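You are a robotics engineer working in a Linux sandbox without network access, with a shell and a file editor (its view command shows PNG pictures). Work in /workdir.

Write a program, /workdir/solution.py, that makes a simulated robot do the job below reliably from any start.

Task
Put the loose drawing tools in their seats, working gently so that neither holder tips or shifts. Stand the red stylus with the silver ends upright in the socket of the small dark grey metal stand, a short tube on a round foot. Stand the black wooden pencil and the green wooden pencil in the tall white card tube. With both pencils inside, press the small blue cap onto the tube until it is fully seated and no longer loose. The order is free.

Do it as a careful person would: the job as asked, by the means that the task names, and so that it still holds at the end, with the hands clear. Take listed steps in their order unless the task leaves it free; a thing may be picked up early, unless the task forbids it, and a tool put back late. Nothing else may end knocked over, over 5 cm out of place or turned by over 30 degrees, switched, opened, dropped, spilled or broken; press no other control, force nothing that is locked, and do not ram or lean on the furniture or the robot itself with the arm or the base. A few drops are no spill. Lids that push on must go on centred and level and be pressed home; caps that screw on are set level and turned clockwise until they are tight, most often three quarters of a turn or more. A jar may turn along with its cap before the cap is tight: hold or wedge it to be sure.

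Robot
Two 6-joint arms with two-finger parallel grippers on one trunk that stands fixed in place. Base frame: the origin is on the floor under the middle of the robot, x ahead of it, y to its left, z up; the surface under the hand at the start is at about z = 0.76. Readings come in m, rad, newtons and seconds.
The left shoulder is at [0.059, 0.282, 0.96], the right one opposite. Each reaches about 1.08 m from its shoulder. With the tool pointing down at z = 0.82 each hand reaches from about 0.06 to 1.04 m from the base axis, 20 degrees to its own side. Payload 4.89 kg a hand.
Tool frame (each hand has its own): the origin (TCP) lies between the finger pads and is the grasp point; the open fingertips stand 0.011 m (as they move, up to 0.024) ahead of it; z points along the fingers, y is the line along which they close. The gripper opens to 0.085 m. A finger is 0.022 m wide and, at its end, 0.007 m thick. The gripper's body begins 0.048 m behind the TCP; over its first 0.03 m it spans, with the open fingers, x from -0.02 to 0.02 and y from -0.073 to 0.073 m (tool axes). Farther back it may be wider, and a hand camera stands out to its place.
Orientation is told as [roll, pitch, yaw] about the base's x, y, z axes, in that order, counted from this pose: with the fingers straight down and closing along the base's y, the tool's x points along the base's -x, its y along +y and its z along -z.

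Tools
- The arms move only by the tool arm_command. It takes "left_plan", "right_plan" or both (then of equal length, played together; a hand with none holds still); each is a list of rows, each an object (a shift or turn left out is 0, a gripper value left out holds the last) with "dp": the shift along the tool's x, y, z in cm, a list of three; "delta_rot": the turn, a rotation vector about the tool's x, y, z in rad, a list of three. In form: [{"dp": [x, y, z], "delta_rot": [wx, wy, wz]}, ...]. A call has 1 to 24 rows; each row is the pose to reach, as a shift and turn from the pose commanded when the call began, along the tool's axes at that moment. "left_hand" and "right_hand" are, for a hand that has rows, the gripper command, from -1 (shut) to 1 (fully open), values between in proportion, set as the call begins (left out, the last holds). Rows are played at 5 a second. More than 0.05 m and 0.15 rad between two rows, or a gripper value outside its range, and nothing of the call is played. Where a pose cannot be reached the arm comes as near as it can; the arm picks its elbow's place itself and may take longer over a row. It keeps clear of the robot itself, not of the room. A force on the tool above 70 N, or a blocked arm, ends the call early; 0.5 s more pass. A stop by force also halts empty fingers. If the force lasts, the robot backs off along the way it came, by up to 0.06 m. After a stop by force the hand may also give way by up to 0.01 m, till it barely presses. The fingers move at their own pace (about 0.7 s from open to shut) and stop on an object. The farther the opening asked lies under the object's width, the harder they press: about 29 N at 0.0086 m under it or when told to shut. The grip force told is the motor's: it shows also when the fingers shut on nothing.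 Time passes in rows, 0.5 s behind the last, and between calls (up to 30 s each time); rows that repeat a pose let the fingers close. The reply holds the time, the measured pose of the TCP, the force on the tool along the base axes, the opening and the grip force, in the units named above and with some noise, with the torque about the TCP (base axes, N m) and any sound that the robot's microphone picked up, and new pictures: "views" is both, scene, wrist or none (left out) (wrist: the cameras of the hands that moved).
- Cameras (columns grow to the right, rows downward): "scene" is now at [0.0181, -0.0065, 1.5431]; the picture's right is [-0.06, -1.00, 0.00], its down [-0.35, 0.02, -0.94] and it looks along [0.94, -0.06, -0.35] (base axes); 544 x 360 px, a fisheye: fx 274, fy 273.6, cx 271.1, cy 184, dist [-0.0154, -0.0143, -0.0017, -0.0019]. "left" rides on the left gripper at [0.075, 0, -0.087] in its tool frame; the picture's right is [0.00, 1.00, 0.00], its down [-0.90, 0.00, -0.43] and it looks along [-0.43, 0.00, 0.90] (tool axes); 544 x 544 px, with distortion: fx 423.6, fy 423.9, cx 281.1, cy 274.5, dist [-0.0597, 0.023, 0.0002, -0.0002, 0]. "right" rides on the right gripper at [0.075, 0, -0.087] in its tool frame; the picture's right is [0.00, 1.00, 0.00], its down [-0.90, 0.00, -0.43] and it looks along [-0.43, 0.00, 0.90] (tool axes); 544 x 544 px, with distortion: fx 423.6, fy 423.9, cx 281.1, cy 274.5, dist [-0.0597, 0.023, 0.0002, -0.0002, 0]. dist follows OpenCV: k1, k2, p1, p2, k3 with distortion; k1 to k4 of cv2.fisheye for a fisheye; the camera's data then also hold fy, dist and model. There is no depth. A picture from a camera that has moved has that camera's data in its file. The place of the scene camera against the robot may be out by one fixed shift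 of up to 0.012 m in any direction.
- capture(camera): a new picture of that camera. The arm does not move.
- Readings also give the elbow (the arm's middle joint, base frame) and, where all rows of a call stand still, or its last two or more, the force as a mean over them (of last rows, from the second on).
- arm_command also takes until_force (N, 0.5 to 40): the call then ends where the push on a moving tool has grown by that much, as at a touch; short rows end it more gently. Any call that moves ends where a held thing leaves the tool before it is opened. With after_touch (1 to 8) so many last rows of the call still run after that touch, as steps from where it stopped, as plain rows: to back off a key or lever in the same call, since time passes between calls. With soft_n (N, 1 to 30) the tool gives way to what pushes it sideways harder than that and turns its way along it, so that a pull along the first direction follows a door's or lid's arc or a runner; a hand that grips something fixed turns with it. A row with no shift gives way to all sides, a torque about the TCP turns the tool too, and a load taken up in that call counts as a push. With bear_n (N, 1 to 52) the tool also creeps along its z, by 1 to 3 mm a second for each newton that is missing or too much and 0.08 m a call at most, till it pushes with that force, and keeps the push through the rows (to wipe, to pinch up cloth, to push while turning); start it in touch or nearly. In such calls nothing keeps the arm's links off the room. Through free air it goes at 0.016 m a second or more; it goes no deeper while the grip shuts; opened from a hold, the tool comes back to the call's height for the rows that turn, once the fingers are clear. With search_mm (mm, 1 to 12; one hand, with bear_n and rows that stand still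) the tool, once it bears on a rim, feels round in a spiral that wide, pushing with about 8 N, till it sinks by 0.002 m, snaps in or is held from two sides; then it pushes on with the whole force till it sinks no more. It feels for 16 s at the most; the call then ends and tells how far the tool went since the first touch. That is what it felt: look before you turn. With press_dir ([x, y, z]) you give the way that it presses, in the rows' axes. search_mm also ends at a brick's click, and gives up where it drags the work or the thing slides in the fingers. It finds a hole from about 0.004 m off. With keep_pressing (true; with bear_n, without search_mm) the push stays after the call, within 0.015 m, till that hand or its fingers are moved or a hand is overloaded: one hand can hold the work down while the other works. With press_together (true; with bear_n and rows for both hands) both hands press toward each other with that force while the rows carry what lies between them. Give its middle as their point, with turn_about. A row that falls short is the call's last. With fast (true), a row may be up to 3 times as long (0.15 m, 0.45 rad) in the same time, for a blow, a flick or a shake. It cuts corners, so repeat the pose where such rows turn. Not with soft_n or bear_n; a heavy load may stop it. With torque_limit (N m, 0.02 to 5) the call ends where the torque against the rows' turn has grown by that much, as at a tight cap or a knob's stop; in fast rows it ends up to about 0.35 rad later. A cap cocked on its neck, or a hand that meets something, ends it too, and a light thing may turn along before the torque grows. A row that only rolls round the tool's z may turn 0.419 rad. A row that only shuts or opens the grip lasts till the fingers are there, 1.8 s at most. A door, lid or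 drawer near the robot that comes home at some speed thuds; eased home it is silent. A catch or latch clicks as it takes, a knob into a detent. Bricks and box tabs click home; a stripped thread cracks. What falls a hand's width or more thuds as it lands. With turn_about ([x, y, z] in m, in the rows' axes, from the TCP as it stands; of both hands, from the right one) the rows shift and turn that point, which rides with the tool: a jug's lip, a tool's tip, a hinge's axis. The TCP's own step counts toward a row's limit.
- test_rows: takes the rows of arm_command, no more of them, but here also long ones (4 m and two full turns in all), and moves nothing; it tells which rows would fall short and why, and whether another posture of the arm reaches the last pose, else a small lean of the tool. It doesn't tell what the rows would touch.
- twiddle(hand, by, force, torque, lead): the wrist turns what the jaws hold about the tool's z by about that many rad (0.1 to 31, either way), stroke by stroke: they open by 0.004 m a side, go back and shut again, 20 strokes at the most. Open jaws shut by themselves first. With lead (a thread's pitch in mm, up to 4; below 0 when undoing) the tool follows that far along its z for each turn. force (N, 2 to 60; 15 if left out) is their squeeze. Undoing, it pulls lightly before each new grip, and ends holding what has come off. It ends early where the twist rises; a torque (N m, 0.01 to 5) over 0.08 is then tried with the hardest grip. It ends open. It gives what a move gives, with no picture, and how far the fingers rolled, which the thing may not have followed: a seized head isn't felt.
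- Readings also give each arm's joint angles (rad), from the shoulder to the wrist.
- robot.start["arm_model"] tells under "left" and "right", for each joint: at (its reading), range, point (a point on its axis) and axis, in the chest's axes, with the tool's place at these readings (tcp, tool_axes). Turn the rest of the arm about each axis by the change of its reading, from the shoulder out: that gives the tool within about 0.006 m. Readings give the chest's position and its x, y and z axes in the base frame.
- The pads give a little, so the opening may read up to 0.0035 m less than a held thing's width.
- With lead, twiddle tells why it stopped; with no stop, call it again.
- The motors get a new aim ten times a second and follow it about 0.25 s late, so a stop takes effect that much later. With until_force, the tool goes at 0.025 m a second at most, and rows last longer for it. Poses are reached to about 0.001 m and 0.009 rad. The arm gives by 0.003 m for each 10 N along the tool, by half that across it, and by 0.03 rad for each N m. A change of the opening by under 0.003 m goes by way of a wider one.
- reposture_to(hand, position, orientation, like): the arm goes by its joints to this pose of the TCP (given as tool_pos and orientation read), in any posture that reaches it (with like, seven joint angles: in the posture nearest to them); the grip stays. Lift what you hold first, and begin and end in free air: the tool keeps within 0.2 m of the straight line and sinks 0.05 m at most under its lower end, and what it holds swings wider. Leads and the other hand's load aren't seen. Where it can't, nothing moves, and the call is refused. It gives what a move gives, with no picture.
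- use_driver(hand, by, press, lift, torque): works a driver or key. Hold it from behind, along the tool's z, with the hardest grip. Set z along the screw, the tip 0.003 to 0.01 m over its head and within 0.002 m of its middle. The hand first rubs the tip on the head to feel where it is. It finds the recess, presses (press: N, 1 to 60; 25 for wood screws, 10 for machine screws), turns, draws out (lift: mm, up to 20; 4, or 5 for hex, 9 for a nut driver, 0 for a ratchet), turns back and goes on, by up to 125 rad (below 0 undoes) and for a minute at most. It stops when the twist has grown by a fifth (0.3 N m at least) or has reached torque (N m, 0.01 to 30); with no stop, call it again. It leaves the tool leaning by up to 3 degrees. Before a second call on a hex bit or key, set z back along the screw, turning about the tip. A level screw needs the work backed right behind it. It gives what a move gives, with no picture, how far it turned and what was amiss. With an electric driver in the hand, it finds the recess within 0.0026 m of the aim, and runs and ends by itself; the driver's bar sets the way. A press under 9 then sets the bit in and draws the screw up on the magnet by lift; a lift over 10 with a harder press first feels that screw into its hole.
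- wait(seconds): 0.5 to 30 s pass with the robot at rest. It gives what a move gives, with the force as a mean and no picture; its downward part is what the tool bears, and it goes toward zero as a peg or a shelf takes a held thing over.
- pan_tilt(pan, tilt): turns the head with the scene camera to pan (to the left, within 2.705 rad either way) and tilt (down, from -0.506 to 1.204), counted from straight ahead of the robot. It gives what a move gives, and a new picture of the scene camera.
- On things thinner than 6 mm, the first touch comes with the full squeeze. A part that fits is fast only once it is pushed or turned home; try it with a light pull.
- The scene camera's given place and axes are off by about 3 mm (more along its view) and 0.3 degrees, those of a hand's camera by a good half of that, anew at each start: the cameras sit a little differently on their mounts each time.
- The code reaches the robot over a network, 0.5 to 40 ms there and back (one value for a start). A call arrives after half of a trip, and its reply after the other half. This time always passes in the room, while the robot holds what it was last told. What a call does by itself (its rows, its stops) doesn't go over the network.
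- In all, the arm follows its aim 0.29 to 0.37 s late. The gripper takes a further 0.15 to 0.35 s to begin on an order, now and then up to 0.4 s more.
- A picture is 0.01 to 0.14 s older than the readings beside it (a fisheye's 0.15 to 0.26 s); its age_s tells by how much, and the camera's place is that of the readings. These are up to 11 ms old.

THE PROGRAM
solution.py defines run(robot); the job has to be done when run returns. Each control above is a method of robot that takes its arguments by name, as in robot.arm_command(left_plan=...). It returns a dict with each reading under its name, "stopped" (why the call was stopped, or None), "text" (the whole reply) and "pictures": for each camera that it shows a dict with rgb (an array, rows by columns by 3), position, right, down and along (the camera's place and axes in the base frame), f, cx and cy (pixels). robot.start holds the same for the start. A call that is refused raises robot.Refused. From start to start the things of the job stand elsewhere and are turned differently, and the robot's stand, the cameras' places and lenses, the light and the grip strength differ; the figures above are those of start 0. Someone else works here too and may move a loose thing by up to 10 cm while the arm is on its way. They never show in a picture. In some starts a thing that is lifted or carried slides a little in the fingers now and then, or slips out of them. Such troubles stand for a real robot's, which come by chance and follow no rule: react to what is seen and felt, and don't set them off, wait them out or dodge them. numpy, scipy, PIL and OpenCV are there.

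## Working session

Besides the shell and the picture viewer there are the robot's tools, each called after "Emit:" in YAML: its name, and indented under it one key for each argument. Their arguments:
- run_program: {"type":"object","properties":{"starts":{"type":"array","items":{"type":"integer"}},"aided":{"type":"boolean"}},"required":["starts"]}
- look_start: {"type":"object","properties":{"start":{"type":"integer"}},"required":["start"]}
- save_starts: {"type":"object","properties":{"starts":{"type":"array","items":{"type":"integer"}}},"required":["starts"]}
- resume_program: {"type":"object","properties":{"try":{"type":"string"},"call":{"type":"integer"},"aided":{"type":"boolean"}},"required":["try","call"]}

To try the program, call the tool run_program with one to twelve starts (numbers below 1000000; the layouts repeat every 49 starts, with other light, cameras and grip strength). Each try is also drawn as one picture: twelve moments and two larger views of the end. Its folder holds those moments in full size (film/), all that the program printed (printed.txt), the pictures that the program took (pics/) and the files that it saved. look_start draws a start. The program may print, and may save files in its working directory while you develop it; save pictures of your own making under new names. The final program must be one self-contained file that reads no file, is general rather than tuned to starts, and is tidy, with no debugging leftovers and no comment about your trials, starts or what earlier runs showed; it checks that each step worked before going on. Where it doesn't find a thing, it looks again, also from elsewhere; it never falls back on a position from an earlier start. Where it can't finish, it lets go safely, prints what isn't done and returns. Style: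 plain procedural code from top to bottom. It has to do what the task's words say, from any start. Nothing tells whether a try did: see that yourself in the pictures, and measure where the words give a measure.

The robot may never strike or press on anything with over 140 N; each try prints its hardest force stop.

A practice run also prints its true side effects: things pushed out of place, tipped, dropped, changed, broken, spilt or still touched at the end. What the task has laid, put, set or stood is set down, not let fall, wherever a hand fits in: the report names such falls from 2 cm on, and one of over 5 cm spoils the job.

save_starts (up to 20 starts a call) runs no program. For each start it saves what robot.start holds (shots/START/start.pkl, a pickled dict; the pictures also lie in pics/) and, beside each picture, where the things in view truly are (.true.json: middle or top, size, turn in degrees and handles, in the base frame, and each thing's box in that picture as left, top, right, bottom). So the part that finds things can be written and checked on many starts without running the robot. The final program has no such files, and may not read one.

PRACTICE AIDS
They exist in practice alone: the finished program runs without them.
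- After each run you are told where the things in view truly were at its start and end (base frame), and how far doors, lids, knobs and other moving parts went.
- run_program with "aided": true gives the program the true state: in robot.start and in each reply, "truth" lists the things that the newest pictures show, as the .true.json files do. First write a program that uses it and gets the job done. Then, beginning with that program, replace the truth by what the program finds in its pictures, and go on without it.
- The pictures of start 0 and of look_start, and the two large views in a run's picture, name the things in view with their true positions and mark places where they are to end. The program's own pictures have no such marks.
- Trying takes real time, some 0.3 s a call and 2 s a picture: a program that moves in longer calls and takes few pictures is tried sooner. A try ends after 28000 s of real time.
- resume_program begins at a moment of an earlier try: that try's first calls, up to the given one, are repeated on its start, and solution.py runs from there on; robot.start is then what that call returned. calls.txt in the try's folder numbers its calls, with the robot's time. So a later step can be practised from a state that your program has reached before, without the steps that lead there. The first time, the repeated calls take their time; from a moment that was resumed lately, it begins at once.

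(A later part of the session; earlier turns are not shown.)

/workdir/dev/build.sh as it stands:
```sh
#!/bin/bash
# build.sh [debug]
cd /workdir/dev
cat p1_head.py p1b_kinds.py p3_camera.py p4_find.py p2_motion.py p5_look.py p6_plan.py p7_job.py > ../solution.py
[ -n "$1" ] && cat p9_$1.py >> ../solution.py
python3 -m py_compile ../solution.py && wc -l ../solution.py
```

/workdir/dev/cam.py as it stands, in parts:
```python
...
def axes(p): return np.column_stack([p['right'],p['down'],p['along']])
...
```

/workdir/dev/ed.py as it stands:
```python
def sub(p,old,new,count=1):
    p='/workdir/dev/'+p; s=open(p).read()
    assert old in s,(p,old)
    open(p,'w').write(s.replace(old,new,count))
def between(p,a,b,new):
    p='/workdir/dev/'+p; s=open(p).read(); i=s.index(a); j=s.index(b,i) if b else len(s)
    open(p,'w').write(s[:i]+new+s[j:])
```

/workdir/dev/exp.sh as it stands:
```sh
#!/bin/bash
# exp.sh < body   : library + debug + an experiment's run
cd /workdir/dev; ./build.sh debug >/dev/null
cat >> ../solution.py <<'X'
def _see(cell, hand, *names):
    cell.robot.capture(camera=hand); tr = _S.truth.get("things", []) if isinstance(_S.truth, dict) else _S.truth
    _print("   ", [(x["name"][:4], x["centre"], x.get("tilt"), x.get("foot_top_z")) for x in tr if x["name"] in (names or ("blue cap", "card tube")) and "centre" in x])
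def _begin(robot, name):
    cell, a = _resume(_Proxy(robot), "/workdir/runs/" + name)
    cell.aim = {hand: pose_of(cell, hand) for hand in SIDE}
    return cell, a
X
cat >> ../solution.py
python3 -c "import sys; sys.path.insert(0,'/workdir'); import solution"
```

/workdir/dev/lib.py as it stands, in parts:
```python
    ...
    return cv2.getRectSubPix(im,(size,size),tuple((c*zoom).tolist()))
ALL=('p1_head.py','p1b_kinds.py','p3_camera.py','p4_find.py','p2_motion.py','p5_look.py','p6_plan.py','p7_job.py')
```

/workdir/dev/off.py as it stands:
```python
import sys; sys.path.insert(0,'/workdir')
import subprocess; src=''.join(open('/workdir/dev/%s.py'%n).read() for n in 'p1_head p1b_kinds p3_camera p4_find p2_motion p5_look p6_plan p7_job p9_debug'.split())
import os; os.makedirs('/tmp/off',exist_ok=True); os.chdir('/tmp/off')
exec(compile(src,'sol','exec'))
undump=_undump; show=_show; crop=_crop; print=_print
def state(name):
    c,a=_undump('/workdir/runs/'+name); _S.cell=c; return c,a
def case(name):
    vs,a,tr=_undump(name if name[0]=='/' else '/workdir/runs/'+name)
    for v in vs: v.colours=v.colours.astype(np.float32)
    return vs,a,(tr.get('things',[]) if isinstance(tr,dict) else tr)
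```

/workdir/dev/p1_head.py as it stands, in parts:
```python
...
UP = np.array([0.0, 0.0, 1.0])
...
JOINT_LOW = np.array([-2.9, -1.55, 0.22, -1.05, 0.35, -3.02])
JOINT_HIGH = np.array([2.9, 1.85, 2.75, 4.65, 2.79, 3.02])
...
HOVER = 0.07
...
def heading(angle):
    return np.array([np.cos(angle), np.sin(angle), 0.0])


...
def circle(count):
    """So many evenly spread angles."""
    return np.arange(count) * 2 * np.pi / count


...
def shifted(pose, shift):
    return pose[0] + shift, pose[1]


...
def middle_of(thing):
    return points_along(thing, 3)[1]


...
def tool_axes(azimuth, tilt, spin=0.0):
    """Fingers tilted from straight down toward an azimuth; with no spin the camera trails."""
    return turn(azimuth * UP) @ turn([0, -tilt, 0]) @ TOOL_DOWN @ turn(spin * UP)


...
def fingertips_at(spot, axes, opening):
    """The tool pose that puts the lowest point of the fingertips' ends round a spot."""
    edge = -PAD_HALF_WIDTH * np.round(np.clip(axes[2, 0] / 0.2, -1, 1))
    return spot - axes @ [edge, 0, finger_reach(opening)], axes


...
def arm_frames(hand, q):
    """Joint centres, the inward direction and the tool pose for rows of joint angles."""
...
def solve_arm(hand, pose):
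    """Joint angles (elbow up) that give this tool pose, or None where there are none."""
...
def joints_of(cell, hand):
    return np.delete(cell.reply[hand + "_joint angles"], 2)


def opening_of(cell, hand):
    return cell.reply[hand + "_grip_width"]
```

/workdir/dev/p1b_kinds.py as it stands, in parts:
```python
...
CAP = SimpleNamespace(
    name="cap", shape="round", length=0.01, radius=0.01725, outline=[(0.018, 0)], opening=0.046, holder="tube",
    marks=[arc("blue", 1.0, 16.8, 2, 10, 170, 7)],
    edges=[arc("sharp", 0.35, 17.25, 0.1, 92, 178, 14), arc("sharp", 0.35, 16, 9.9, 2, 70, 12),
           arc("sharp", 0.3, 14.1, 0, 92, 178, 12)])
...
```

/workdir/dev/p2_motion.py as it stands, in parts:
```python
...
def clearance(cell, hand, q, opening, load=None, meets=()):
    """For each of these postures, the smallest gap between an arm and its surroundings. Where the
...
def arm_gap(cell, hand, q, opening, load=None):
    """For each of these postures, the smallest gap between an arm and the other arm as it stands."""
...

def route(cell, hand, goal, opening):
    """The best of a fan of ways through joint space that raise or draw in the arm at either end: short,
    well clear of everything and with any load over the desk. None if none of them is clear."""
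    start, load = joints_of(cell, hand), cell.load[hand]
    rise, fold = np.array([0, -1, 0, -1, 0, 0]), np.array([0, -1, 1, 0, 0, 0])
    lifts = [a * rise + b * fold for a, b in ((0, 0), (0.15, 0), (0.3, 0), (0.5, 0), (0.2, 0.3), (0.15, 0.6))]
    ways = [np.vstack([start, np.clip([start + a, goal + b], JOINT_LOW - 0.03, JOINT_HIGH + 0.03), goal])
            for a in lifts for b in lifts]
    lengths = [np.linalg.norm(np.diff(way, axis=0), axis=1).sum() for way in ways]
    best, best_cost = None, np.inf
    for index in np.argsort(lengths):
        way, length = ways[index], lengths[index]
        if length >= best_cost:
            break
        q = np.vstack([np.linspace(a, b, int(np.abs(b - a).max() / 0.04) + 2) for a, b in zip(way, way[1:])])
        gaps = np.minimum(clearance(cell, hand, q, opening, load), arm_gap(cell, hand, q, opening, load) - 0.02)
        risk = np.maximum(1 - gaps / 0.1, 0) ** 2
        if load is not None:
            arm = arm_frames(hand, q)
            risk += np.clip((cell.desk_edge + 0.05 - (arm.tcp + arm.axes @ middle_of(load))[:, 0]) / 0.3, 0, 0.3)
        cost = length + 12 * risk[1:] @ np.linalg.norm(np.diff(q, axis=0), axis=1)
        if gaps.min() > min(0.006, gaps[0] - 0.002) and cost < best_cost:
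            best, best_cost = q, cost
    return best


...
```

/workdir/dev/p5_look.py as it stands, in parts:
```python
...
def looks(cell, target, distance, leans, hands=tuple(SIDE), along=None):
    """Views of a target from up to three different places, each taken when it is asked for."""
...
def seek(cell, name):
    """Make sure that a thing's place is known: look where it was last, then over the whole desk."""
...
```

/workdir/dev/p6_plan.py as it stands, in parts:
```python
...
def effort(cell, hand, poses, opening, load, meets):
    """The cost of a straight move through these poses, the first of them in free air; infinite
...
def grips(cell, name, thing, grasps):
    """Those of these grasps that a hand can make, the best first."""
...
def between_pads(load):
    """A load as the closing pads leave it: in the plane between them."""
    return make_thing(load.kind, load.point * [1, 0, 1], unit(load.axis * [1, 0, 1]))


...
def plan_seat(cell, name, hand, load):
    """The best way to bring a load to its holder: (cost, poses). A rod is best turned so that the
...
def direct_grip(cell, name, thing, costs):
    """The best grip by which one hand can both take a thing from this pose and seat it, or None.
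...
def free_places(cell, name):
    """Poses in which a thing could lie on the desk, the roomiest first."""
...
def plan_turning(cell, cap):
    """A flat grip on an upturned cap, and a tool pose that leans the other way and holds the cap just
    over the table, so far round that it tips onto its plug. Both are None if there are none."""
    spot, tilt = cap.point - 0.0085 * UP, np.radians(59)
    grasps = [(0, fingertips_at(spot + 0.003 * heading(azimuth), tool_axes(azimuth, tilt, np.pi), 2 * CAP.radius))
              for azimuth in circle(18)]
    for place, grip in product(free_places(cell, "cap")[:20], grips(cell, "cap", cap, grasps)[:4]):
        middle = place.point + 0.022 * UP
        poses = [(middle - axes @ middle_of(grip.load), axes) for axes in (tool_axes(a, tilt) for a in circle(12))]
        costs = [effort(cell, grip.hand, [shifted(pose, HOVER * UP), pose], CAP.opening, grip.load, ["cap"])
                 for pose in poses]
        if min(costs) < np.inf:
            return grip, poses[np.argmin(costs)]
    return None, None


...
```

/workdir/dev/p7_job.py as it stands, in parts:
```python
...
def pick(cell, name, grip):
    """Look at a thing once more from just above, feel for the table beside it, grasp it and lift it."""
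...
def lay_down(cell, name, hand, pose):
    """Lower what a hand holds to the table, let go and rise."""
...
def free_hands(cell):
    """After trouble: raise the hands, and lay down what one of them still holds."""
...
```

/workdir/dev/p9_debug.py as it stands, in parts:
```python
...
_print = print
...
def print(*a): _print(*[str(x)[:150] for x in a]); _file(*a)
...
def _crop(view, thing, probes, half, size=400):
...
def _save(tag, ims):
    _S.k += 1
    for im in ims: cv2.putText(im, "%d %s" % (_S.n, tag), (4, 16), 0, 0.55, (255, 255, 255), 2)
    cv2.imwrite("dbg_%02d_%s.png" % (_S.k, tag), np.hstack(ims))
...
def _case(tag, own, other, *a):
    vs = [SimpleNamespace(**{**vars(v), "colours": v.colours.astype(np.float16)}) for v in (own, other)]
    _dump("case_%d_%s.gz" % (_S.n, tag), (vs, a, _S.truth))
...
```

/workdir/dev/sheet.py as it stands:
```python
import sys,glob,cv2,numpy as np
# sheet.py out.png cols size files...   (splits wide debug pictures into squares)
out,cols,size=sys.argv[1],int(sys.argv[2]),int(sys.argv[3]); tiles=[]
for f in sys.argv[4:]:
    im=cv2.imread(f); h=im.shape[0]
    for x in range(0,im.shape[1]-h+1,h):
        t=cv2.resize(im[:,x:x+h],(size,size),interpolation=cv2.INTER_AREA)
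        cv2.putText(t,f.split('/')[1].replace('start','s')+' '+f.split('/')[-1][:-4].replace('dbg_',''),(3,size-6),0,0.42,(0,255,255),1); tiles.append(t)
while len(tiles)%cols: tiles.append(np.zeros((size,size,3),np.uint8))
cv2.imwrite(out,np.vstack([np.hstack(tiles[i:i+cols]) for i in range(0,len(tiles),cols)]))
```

```bash
cd /workdir/dev && for s in 2 7 8; do echo "== $s"; grep -n -B9 -A6 "Trouble\|met something" ../runs/024_start$s/log.txt | sed -e 's/stopped in row \([0-9]*\) ([a-z]* hand): the force on the tool changed by as much as was asked; the commanded pose now lies on the row.s line, as far along as the tool got/touch row \1/' -e 's/ \+/ /g' | cut -c1-230; done
```

```text
== 2
7-[30 t=52] find green pencil pt [0.8123 0.1599 0.764 ] ax [ 0.427 -0.904 0. ] sc 0.70 mid [0.7755 0.2377 0.764 ] 3.7s
8-[30 t=52] find cap pt [ 0.6699 -0.2497 0.77 ] ax [0. 0. 1.] sc 0.97 mid [ 0.6699 -0.2497 0.765 ] 0.1s
9-[30 t=52] find stylus pt [ 0.7226 -0.0608 0.7645] ax [ 0.505 -0.863 0. ] sc 0.83 mid [ 0.6921 -0.0086 0.7645] 3.7s
10-[30 t=52] surveyed 28s cpu, edge 0.575 {'left': array([-0.0001, 0.0008, 0.0011, -0.0052, 0.0023, -0.0044, -0.0013, 0.0001, -0. ]), 'right': array([-0.0006, 0.0016, 0.0034, -0.0038, 0.0023, 0.0024, 0.0007, 0.0009, 0.0015])}
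11-[30 t=52] PICK black pencil left [0.629 0.2804 0.7849] z [ 0. 0. -1.] cost 1.49
12-[32 t=84] find black pencil pt [0.5851 0.1193 0.764 ] ax [-0.262 -0.965 0. ] sc 0.64 mid [0.6076 0.2023 0.764 ] 0.6s
13- truth drawing pencil [0.607, 0.202, 0.764] yaw -106.0 tilt 0 [0.76, 0.768]
14- truth drawing pencil [0.775, 0.237, 0.764] yaw -65.0 tilt 0 [0.76, 0.768]
15-[34 t=87] stop: touch row 11 | heard: None left [0.6298, 0.2802, 0.7899] F [-0.4, 0.1, -0.5] w 0.0275
16:Trouble: the fingertips came to rest 6 mm over the table.
17-[35 t=93] SEEK black pencil [0.6068 0.2025 0.764 ]
18-[37 t=96] find black pencil pt [0.6276 0.1846 0.764 ] ax [-0.266 -0.964 0. ] sc 0.72 mid [0.6505 0.2675 0.764 ] 1.3s
19- truth drawing pencil [0.65, 0.268, 0.764] yaw -105.0 tilt 0 [0.76, 0.768]
20- truth drawing pencil [0.775, 0.237, 0.764] yaw -65.0 tilt 0 [0.76, 0.768]
21-[37 t=96] PICK black pencil left [0.672 0.3456 0.7849] z [ 0. 0. -1.] cost 1.49
22-[39 t=101] find black pencil pt [0.6257 0.1859 0.764 ] ax [-0.278 -0.961 0. ] sc 0.67 mid [0.6496 0.2685 0.764 ] 0.7s
== 7
48-[76 t=207] mouth right pt [ 0.5493 -0.2749 0.96 ] ax [0. 0. 1.] sc 0.42
49-[76 t=207] erasers [[-0.006, -0.009, -0.0], [-0.0, -0.011, -0.0]] tube pt [ 0.5493 -0.2749 0.96 ] ax [0. 0. 1.] sc 0.42
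50-[76 t=207] CHECK pencil_is_in green pencil True None
51-[76 t=207] PICK cap right [ 0.6197 -0.3007 0.7907] z [-0.17 0.3 -0.94] cost 1.48
52-[78 t=214] find cap pt [ 0.6203 -0.3001 0.77 ] ax [0. 0. 1.] sc 1.00 mid [ 0.6203 -0.3001 0.765 ] 0.0s
53- truth blue cap [0.62, -0.3, 0.765] yaw -90.0 tilt 0 [0.76, 0.77]
54-[81 t=218] stop: touch row 21 | heard: None right [0.6187, -0.3022, 0.7839] F [0.3, -0.3, 0.5] w 0.0461
55-[81 t=222] touch right z shift -0.0015 -> -0.0000 eye 0.0008
56-[85 t=230] picked w=0.0346 pt [ 0.0068 -0. 0.0197] ax [-0.341 0. -0.94 ] sc 1.00
57:Trouble: there is no clear way for the right arm.
58-[85 t=230] LAY cap right [ 0.6851 -0.0003 0.7909]
59-[88 t=241] let go at [ 0.6847 -0.0016 0.7909] F [1.2, -0.5, 2.3] w 0.0346
60-[91 t=247] SEEK cap [ 0.685 -0. 0.765]
61-[93 t=250] find cap pt [ 0.6816 -0.0017 0.77 ] ax [0. 0. 1.] sc 0.99 mid [ 0.6816 -0.0017 0.765 ] 0.0s
62- truth blue cap [0.682, -0.003, 0.765] yaw -90.0 tilt 0 [0.76, 0.77]
63-[93 t=250] PICK cap right [ 0.6816 -0.0017 0.7893] z [ 0. 0. -1.] cost 0.01
== 8
81-[126 t=318] picked w=0.0093 pt [0.0394 0. 0.0674] ax [0.709 0. 0.705] sc 1.00
82-[128 t=325] over [0.6813 0.0939 0.9034] z [ 0.35 0.61 -0.71] w 0.0093
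83-[131 t=330] find stand pt [0.6914 0.1119 0.81 ] ax [0. 0. 1.] sc 0.80 mid [0.6914 0.1119 0.785 ] 0.0s
84- truth stylus stand [0.692, 0.112, 0.785] yaw -179.0 tilt 0 [0.76, 0.81]
85-[131 t=330] mouth right pt [0.6915 0.1111 0.81 ] ax [0. 0. 1.] sc 0.54
86-[131 t=330] mouth left pt [0.6913 0.112 0.81 ] ax [0. 0. 1.] sc 0.54
87-[131 t=330] held rod pt [0.6903 0.1087 0.8284] ax [-0.009 -0.012 -1. ] sc 0.57 mid [0.6909 0.1094 0.8889] | load [ 0.0406 -0.0002 0.066 ] [0.717 0. 0.697] was [0.0394 0. 0.0674] [0.709 0. 0.705] 0.3s
88- truth stylus [0.689, 0.111, 0.888] yaw 9.0 tilt 90 [0.827, 0.949]
89-[134 t=333] stop: touch row 9 | heard: None right [0.6827, 0.0954, 0.871] F [-0.1, 0.4, -0.4] w 0.0093
90:The stylus met something on its way in.
91-[138 t=338] find stand pt [0.6913 0.1121 0.81 ] ax [0. 0. 1.] sc 0.79 mid [0.6913 0.1121 0.785 ] 0.0s
92- truth stylus stand [0.692, 0.112, 0.785] yaw -179.0 tilt 0 [0.76, 0.81]
93-[138 t=338] mouth right pt [0.6914 0.1111 0.81 ] ax [0. 0. 1.] sc 0.53
94-[138 t=338] mouth left pt [0.6912 0.1126 0.81 ] ax [0. 0. 1.] sc 0.55
95-[138 t=338] held rod pt [0.6918 0.1113 0.8299] ax [-0.016 -0.001 -1. ] sc 0.55 mid [0.6928 0.1114 0.8904] | load [0.0415 0.0002 0.0655] [0.722 0.01 0.691] was [ 0.0406 -0.0002 0.066 ] [0.717 0. 0.697] 0.2s
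96- truth stylus [0.691, 0.113, 0.889] yaw -62.0 tilt 90 [0.828, 0.95]
```

```bash
cd /workdir/dev && sed -n '/^3[0-6] /p' ../runs/024_start2/moves.txt; echo; sed -n '/^12[89] \|^13[0-9] \|^14[0-3] /p' ../runs/024_start8/moves.txt; sed -n 96,104p ../runs/024_start8/log.txt | cut -c1-250; grep -n "touch " ../runs/024_start2/log.txt | cut -c1-200
```

```text
31 left 19 pos [0.6293 0.2804 0.8545] err [ 0.3  0.  -0.4] rot 0.006 F [0.6, -0.4, -0.2] w 0.0275  travel
33 left 9 pos [0.6288 0.2808 0.797 ] err [-0.1  0.4  0.1] rot 0.008 F [0.7, 0.9, 0.1] w 0.0275  glide
34 left 18 pos [0.6285 0.2803 0.7899] err [-0.4 -0.1 -0.1] rot 0.007 F [-0.4, 0.1, -0.5] w 0.0275 STOP glide
35 left 8 pos [0.6284 0.2803 0.8403] err [-0.5 -0.1  0.3] rot 0.008 F [0.5, 0.7, 0.0] w 0.0275  glide
36 left 11 pos [0.5723 0.1437 1.069 ] err [-0.4  0.3  0.9] rot 0.004 F [1.3, -0.3, -0.3] w 0.0849  travel

128 right 27 pos [0.6813 0.0932 0.9037] err [ 0.1 -0.7  0.3] rot 0.003 F [0.0, 0.0, -0.4] w 0.0093  travel
129 left 20 pos [0.642  0.2017 0.9536] err [ 2.6  1.8 -0.6] rot 0.010 F [0.2, 0.0, 0.1] w 0.0851  travel
132 right 3 pos [0.6799 0.093  0.903 ] err [-1.9 -1.7 -0.1] rot 0.003 F [0.1, -0.5, 0.8] w 0.0093  glide
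133 right 1 pos [0.6826 0.0955 0.9029] err [-0.8 -0.7 -0.2] rot 0.003 F [-0.2, 0.3, -1.2] w 0.0093  trim
134 right 16 pos [0.6829 0.0963 0.8707] err [-0.5  0.1  0.1] rot 0.003 F [-0.1, 0.4, -0.4] w 0.0093 STOP glide
135 right 7 pos [0.6833 0.0956 0.9053] err [-0.1 -0.6  2.2] rot 0.004 F [0.1, 0.0, 0.1] w 0.0093  glide
136 left 3 pos [0.6438 0.2034 0.9559] err [ 2.8  1.9 -0.3] rot 0.010 F [-0.3, -0.1, -0.2] w 0.0851  travel
139 right 3 pos [0.6813 0.0952 0.9045] err [-0.3 -0.1  1.3] rot 0.005 F [-0.6, -0.2, -0.5] w 0.0093  glide
140 right 16 pos [0.682  0.0955 0.8447] err [ 0.4  0.2 -0. ] rot 0.003 F [0.7, 0.8, 0.6] w 0.0093 STOP glide
141 right 5 pos [0.682  0.0955 0.8447] err [ 0.4  0.2 -0. ] rot 0.003 F [-0.5, 0.8, 0.5] w 0.0261  set_fingers
142 right 1 pos [0.682  0.0955 0.8447] err [ 0.4  0.2 -0. ] rot 0.003 F [0.5, -0.3, 0.1] w 0.0261  set_fingers
143 right 9 pos [0.6584 0.058  0.8861] err [-1.3  0.1 -0.1] rot 0.003 F [0.6, 0.9, 0.6] w 0.0261  glide
        truth stylus [0.691, 0.113, 0.889] yaw -62.0 tilt 90 [0.828, 0.95]
[140 t=340]    stop: stopped in row 16 (right hand): the force on the tool changed by as much as was asked; the commanded pose now lies on the row's line, as far along as the tool got | heard: None right [0.6818, 0.0946, 0.845] F [0.7, 0.8, 0.6] w 0.
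[140 t=344]   let go at [0.682  0.0955 0.8447] F [0.7, 0.8, 0.6] w 0.0093
[145 t=351] CHECK stylus_stands stylus True pt [0.6922 0.1116 0.76  ] ax [-0.031 -0.018 -0.999] sc 0.43
[145 t=351]   park left
[146 t=356]   park right
All four things are seated.
[148 t=363] end
26:[41 t=108]   touch left z shift -0.0000 -> -0.0001 eye 0.0011
45:[63 t=164]   touch left z shift -0.0001 -> -0.0001 eye 0.0010
64:[88 t=235]   touch right z shift 0.0015 -> -0.0001 eye 0.0018
89:[131 t=329]   touch left z shift -0.0001 -> -0.0001 eye 0.0010
```

```bash
cd /workdir/dev && ls ../runs/024_start7/ | head -40; sed -n '/^8[0-9] /p' ../runs/024_start7/moves.txt; cat > /tmp/t.py <<'E'
exec(open('/workdir/dev/off.py').read())
cell,_=state('024_start7/state_76_cap.gz'); cap=cell.things['cap']
g=direct_grip(cell,'cap',cap,{}); hand=g.hand
q0=solve_arm(hand,shifted(g.pose,HOVER*UP)); load=between_pads(g.load)
cell.reply[hand+'_joint angles']=np.insert(q0,2,0); cell.load[hand]=load; del cell.things['cap']
c,poses=plan_seat(cell,'cap',hand,load); q1=solve_arm(hand,poses[0])
print(q0,q1,poses[0][0],poses[0][1][:,2])
print(clearance(cell,hand,np.array([q0,q1]),0.0346,load), arm_gap(cell,hand,np.array([q0,q1]),0.0346,load))
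print(route(cell,hand,q1,0.0346) is None)
for h in (0.05,0.1,0.15,0.2,0.25):
    q=solve_arm(hand,shifted(g.pose,(HOVER+h)*UP)); print(h,q,clearance(cell,hand,q,0.0346,load))
E
python3 /tmp/t.py
```

```text
calls.txt
case_108_cap.gz
case_147_rod.gz
case_43_rod.gz
case_66_rod.gz
dbg_01_rod.png
dbg_02_erasers.png
dbg_03_rod.png
dbg_04_erasers.png
dbg_05_cap.png
dbg_06_rod.png
dbg_map30.png
film
film.png
log.txt
moves.txt
pics
printed.txt
solution.py
state_110_insert.gz
state_134_stylus.gz
state_30_black.gz
state_53_green.gz
state_76_cap.gz
80 right 1 pos [ 0.6203 -0.3005  0.8035] err [-1.2 -1.1  2.3] rot 0.005 F [-0.6, 0.1, -0.5] w 0.0461  trim
81 right 23 pos [ 0.6206 -0.3003  0.7824] err [-0.9 -0.9  0. ] rot 0.004 F [0.3, -0.3, 0.5] w 0.0461 STOP glide
82 right 6 pos [ 0.6196 -0.3008  0.7908] err [-1.9 -1.4  0.1] rot 0.005 F [-0.2, -1.1, -0.4] w 0.0461  glide
83 right 5 pos [ 0.6196 -0.3008  0.7909] err [-1.9 -1.4  0.2] rot 0.005 F [-0.3, -0.3, -0.5] w 0.0346  set_fingers
84 right 1 pos [ 0.6196 -0.3008  0.7909] err [-1.9 -1.4  0.2] rot 0.005 F [-0.1, 1.4, 0.2] w 0.0346  set_fingers
85 right 10 pos [ 0.6205 -0.3009  0.8604] err [-1.  -1.5 -0.3] rot 0.005 F [-0.1, -1.1, 0.3] w 0.0346  glide
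86 right 14 pos [ 0.6844 -0.0005  0.8596] err [-0.7 -0.3 -1.3] rot 0.007 F [-1.0, 1.0, -0.1] w 0.0346  travel
87 right 15 pos [ 0.6835 -0.0018  0.8016] err [-1.6 -1.6 -1.3] rot 0.007 F [0.0, 0.3, -0.2] w 0.0346  glide
88 right 9 pos [ 0.6847 -0.0016  0.7909] err [-0.4 -1.4  0. ] rot 0.007 F [1.2, -0.5, 2.3] w 0.0346  glide
89 right 5 pos [ 0.685  -0.0016  0.7898] err [-0.1 -1.4 -1.1] rot 0.007 F [1.0, 0.5, 0.5] w 0.0463  set_fingers
[-0.145   0.4303  1.7868  1.9951  1.2991 -2.2699] [ 0.0894 -0.0223  1.9728  2.2398  1.7688  0.584 ] [ 0.5685 -0.2877  1.0407] [ 0.2962 -0.171  -0.9397]
[0.026 0.029] [0.4852 0.4564]
True
0.05 [-0.145   0.364   1.7333  1.8754  1.2991 -2.2699] [0.0278]
0.1 [-0.145   0.3107  1.6652  1.754   1.2991 -2.2699] [0.0278]
0.15 [-0.145   0.271   1.5826  1.6316  1.2991 -2.2699] [0.0409]
0.2 [-0.145   0.2451  1.485   1.5082  1.2991 -2.2699] [0.0695]
0.25 [-0.145   0.2337  1.3712  1.383   1.2991 -2.2699] [0.1117]
```

```bash
cd /workdir/dev && cat ed.py && python3 - <<'E'
from ed import *
between('p2_motion.py','def route(cell','    lengths = [np.linalg.norm','''def detours(hand, q):
    """Postures by which an arm may leave or reach this one: the same, raised, or drawn in."""
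    arm, rise, fold = arm_frames(hand, q), np.array([0, -1, 0, -1, 0, 0]), np.array([0, -1, 1, 0, 0, 0])
    above = [solve_arm(hand, (arm.tcp[0] + height * UP, arm.axes[0])) for height in (0.12, 0.24)]
    swung = [q + a * rise + b * fold for a, b in ((0, 0), (0.15, 0), (0.3, 0), (0.5, 0), (0.2, 0.3), (0.15, 0.6))]
    return np.clip(swung + [posture for posture in above if posture is not None], JOINT_LOW - 0.03, JOINT_HIGH + 0.03)


def route(cell, hand, goal, opening):
    """The best of a fan of ways through joint space: short, well clear of everything and with any
    load over the desk. None if none of them is clear."""
    start, load = joints_of(cell, hand), cell.load[hand]
    ways = [np.array([start, out, back, goal]) for out, back in product(detours(hand, start), detours(hand, goal))]
''')
sub('p6_plan.py','middle = place.point + 0.022 * UP','middle = place.point + 0.029 * UP')
E
sed -n '/^def detours/,/^    return best/p' p2_motion.py; python3 /tmp/t.py | sed -n 3p
cat > /tmp/t2.py <<'E'
exec(open('/workdir/dev/off.py').read())
cell,_=state('024_start0/'+[f for f in os.listdir('/workdir/runs/024_start0') if f.endswith('_cap.gz') and f.startswith('state')][0]); cap=cell.things['cap']
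g,p=plan_turning(cell,cap); print(g and (g.hand,g.cost,g.load.point,p[0],clearance(cell,g.hand,solve_arm(g.hand,p),0.046,None,['cap'])))
E
python3 /tmp/t2.py; ls ../runs/024_start0 | grep state
```

```text
def sub(p,old,new,count=1):
    p='/workdir/dev/'+p; s=open(p).read()
    assert old in s,(p,old)
    open(p,'w').write(s.replace(old,new,count))
def between(p,a,b,new):
    p='/workdir/dev/'+p; s=open(p).read(); i=s.index(a); j=s.index(b,i) if b else len(s)
    open(p,'w').write(s[:i]+new+s[j:])
def detours(hand, q):
    """Postures by which an arm may leave or reach this one: the same, raised, or drawn in."""
    arm, rise, fold = arm_frames(hand, q), np.array([0, -1, 0, -1, 0, 0]), np.array([0, -1, 1, 0, 0, 0])
    above = [solve_arm(hand, (arm.tcp[0] + height * UP, arm.axes[0])) for height in (0.12, 0.24)]
    swung = [q + a * rise + b * fold for a, b in ((0, 0), (0.15, 0), (0.3, 0), (0.5, 0), (0.2, 0.3), (0.15, 0.6))]
    return np.clip(swung + [posture for posture in above if posture is not None], JOINT_LOW - 0.03, JOINT_HIGH + 0.03)


def route(cell, hand, goal, opening):
    """The best of a fan of ways through joint space: short, well clear of everything and with any
    load over the desk. None if none of them is clear."""
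    start, load = joints_of(cell, hand), cell.load[hand]
    ways = [np.array([start, out, back, goal]) for out, back in product(detours(hand, start), detours(hand, goal))]
    lengths = [np.linalg.norm(np.diff(way, axis=0), axis=1).sum() for way in ways]
    best, best_cost = None, np.inf
    for index in np.argsort(lengths):
        way, length = ways[index], lengths[index]
        if length >= best_cost:
            break
        q = np.vstack([np.linspace(a, b, int(np.abs(b - a).max() / 0.04) + 2) for a, b in zip(way, way[1:])])
        gaps = np.minimum(clearance(cell, hand, q, opening, load), arm_gap(cell, hand, q, opening, load) - 0.02)
        risk = np.maximum(1 - gaps / 0.1, 0) ** 2
        if load is not None:
            arm = arm_frames(hand, q)
            risk += np.clip((cell.desk_edge + 0.05 - (arm.tcp + arm.axes @ middle_of(load))[:, 0]) / 0.3, 0, 0.3)
        cost = length + 12 * risk[1:] @ np.linalg.norm(np.diff(q, axis=0), axis=1)
        if gaps.min() > min(0.006, gaps[0] - 0.002) and cost < best_cost:
            best, best_cost = q, cost
    return best
False
None
state_121_stylus.gz
state_30_black.gz
state_54_green.gz
state_79_cap.gz
state_95_insert.gz
```

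```bash
cd /workdir/dev && cat > /tmp/t2.py <<'E'
exec(open('/workdir/dev/off.py').read())
cell,_=state('024_start0/state_79_cap.gz'); cap=cell.things['cap']
for t in (54,56,58,59,60):
  for dep in (0.007,0.0085):
    spot, tilt = cap.point - dep * UP, np.radians(t)
    grasps = [(0, fingertips_at(spot + 0.003 * heading(azimuth), tool_axes(azimuth, tilt, np.pi), 2 * CAP.radius)) for azimuth in circle(18)]
    G=grips(cell,'cap',cap,grasps); print(t,dep,len(G),[(g.hand,round(g.cost,2)) for g in G[:3]], G[0].load.point if G else None)
    if G: g=G[0]
for t in (52,56,59,62):
  for h in (0.02,0.025,0.03,0.035):
    n=0
    for place in free_places(cell,'cap')[:10]:
        middle=place.point+h*UP
        for a in circle(12):
            ax=tool_axes(a,np.radians(t)); pose=(middle-ax@middle_of(g.load),ax)
            n+=effort(cell,g.hand,[shifted(pose,HOVER*UP),pose],CAP.opening,g.load,['cap'])<np.inf
    print(t,h,n,end=' | ')
  print()
E
python3 /tmp/t2.py
```

```text
54 0.007 19 [('left', np.float64(0.0)), ('right', np.float64(0.0)), ('right', np.float64(0.0))] [-0.0071 -0.      0.0163]
54 0.0085 19 [('left', np.float64(0.05)), ('right', np.float64(0.05)), ('right', np.float64(0.05))] [-0.0059 -0.      0.0155]
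56 0.007 19 [('left', np.float64(0.3)), ('right', np.float64(0.3)), ('right', np.float64(0.3))] [-0.0069 -0.      0.0165]
56 0.0085 19 [('right', np.float64(0.45)), ('left', np.float64(0.45)), ('right', np.float64(0.45))] [-0.0056 -0.      0.0156]
58 0.007 19 [('right', np.float64(0.7)), ('right', np.float64(0.7)), ('right', np.float64(0.7))] [-0.0067 -0.      0.0166]
58 0.0085 19 [('right', np.float64(0.85)), ('right', np.float64(0.85)), ('right', np.float64(0.85))] [-0.0054 -0.      0.0158]
59 0.007 18 [('right', np.float64(0.91)), ('right', np.float64(0.91)), ('right', np.float64(0.91))] [-0.0065 -0.      0.0167]
59 0.0085 17 [('right', np.float64(1.06)), ('right', np.float64(1.06)), ('right', np.float64(1.06))] [-0.0053 -0.      0.0159]
60 0.007 15 [('right', np.float64(1.11)), ('right', np.float64(1.11)), ('right', np.float64(1.11))] [-0.0064  0.      0.0168]
60 0.0085 15 [('right', np.float64(1.26)), ('right', np.float64(1.26)), ('right', np.float64(1.26))] [-0.0051  0.      0.016 ]
52 0.02 40 | 52 0.025 41 | 52 0.03 41 | 52 0.035 41 | 
56 0.02 0 | 56 0.025 0 | 56 0.03 40 | 56 0.035 40 | 
59 0.02 0 | 59 0.025 0 | 59 0.03 0 | 59 0.035 40 | 
62 0.02 0 | 62 0.025 0 | 62 0.03 0 | 62 0.035 0 | 
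```

```bash
cd /workdir/dev && python3 - <<'E'
from ed import *
between('p6_plan.py','def plan_turning','def plan_laying','''def plan_turning(cell, cap):
    """A flat grip on an upturned cap, and a tool pose that leans the other way and holds the cap just
    over the table, so far round that it tips onto its plug. Both are None if there are none."""
    spot = cap.point - 0.008 * UP
    grasps = [(0, fingertips_at(spot + 0.003 * heading(azimuth), tool_axes(azimuth, np.radians(60), np.pi),
                                2 * CAP.radius)) for azimuth in circle(18)]
    leaning = [tool_axes(azimuth, np.radians(TR)) for azimuth in circle(12)]
    for place, grip in product(free_places(cell, "cap")[:20], grips(cell, "cap", cap, grasps)[:4]):
        poses = [(place.point + TH * UP - axes @ middle_of(grip.load), axes) for axes in leaning]
        costs = [effort(cell, grip.hand, [shifted(pose, HOVER * UP), pose], CAP.opening, grip.load, ["cap"])
                 for pose in poses]
        if min(costs) < np.inf:
            return grip, poses[np.argmin(costs)]
    return None, None


''')
E
cat > /tmp/t2.py <<'E'
exec(open('/workdir/dev/off.py').read())
cell,_=state('024_start0/state_79_cap.gz'); cap=cell.things['cap']
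for TR,TH in ((53,0.02),(54,0.022),(54,0.024),(56,0.027),(56,0.029)):
  g,p=plan_turning(cell,cap); print(TR,TH,g and (g.hand,g.cost,g.load.point,p[0],clearance(cell,g.hand,solve_arm(g.hand,p),0.046,None,['cap'])))
E
python3 /tmp/t2.py
./exp.sh <<'E'
TR, TH = 54, 0.024
def run(robot):
    cell, _ = _begin(robot, "024_start0/state_79_cap.gz")
    for i in range(4):
        try:
            cap = seek(cell, "cap")
            g, p = plan_turning(cell, cap)
            pick(cell, "cap", g); _print("width", opening_of(cell, g.hand))
            lay_down(cell, "cap", g.hand, p)
            cap = seek(cell, "cap")
            for k, view in zip(range(2), looks(cell, cap.point, 0.17, (10, 35))):
                _save("flip", [_crop(view, cap, [], 0.035)])
            _see(cell, view.hand, "blue cap")
        except Trouble as t:
            _print(t); free_hands(cell)
E
```

```text
53 0.02 ('right', np.float64(1.2139450804756275), array([-0.0056, -0.    ,  0.0163]), array([0.6668, 0.0895, 0.7934]), array([0.0041]))
54 0.022 ('right', np.float64(1.2139450804756275), array([-0.0056, -0.    ,  0.0163]), array([0.664, 0.1  , 0.795]), array([0.0035]))
54 0.024 ('right', np.float64(1.2139450804756275), array([-0.0056, -0.    ,  0.0163]), array([0.6745, 0.0818, 0.797 ]), array([0.0055]))
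56 0.027 ('right', np.float64(1.2139450804756275), array([-0.0056, -0.    ,  0.0163]), array([0.6744, 0.0817, 0.7993]), array([0.0032]))
56 0.029 ('right', np.float64(1.2139450804756275), array([-0.0056, -0.    ,  0.0163]), array([0.6639, 0.1   , 0.8013]), array([0.0052]))
```

Emit:
resume_program:
  try: "024_start0"
  call: 79
  aided: true

```text
start 0: the program ran to its end; ended at 489 s after 109 calls; force stops 0; side effects: none; picture: runs/025_start0/film.png
truly, at the start (base frame, m): stylus middle [0.779, 0.188, 0.765], turned 109.0 degrees; stylus stand top [1.018, 0.007, 0.768], turned 140.0 degrees; drawing pencil middle [0.72, 0.373, 0.764], turned 60.0 degrees; pencil tube top [0.716, -0.046, 0.764], turned -65.0 degrees; drawing pencil middle [0.93, 0.269, 0.764], turned 24.0 degrees; card tube middle [0.716, -0.046, 0.86], turned -65.0 degrees; blue cap middle [0.67, -0.2, 0.765], turned -90.0 degrees
truly, at the end (base frame, m): stylus middle [0.779, 0.188, 0.765], turned 109.0 degrees; stylus stand top [1.018, 0.007, 0.768], turned 140.0 degrees; pencil tube top [0.716, -0.046, 0.764], turned -65.0 degrees; card tube middle [0.716, -0.046, 0.86], turned -65.0 degrees; blue cap middle [0.738, 0.096, 0.765], turned -118.0 degrees; stylus stand middle [1.018, 0.007, 0.785], turned 140.0 degrees
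truly, parts that move: left ctrl key slides from 0 (shut) to 1 (open) mm: -0 at the start, -0 to -0 on the way, -0 at the end; fn key slides from 0 (shut) to 1 (open) mm: -0 at the start, -0 to -0 on the way, -0 at the end; left shift key slides from 0 (shut) to 1 (open) mm: -0 at the start, -0 to -0 on the way, -0 at the end; left alt key slides from 0 (shut) to 1 (open) mm: -0 at the start, -0 to -0 on the way, -0 at the end; trackpad slides from 0 (shut) to 1 (open) mm: -0 at the start, -0 to -0 on the way, -0 at the end; letter z key slides from 0 (shut) to 1 (open) mm: -0 at the start, -0 to -0 on the way, -0 at the end
width 0.0343
    [('blue', [0.7, 0.126, 0.765], 0, [0.76, 0.77])]
width 0.0336
    [('blue', [0.729, 0.093, 0.765], 0, [0.76, 0.77])]
width 0.0341
    [('blue', [0.737, 0.105, 0.765], 0, [0.76, 0.77])]
width 0.0339
    [('blue', [0.738, 0.096, 0.765], 0, [0.76, 0.77])]
```

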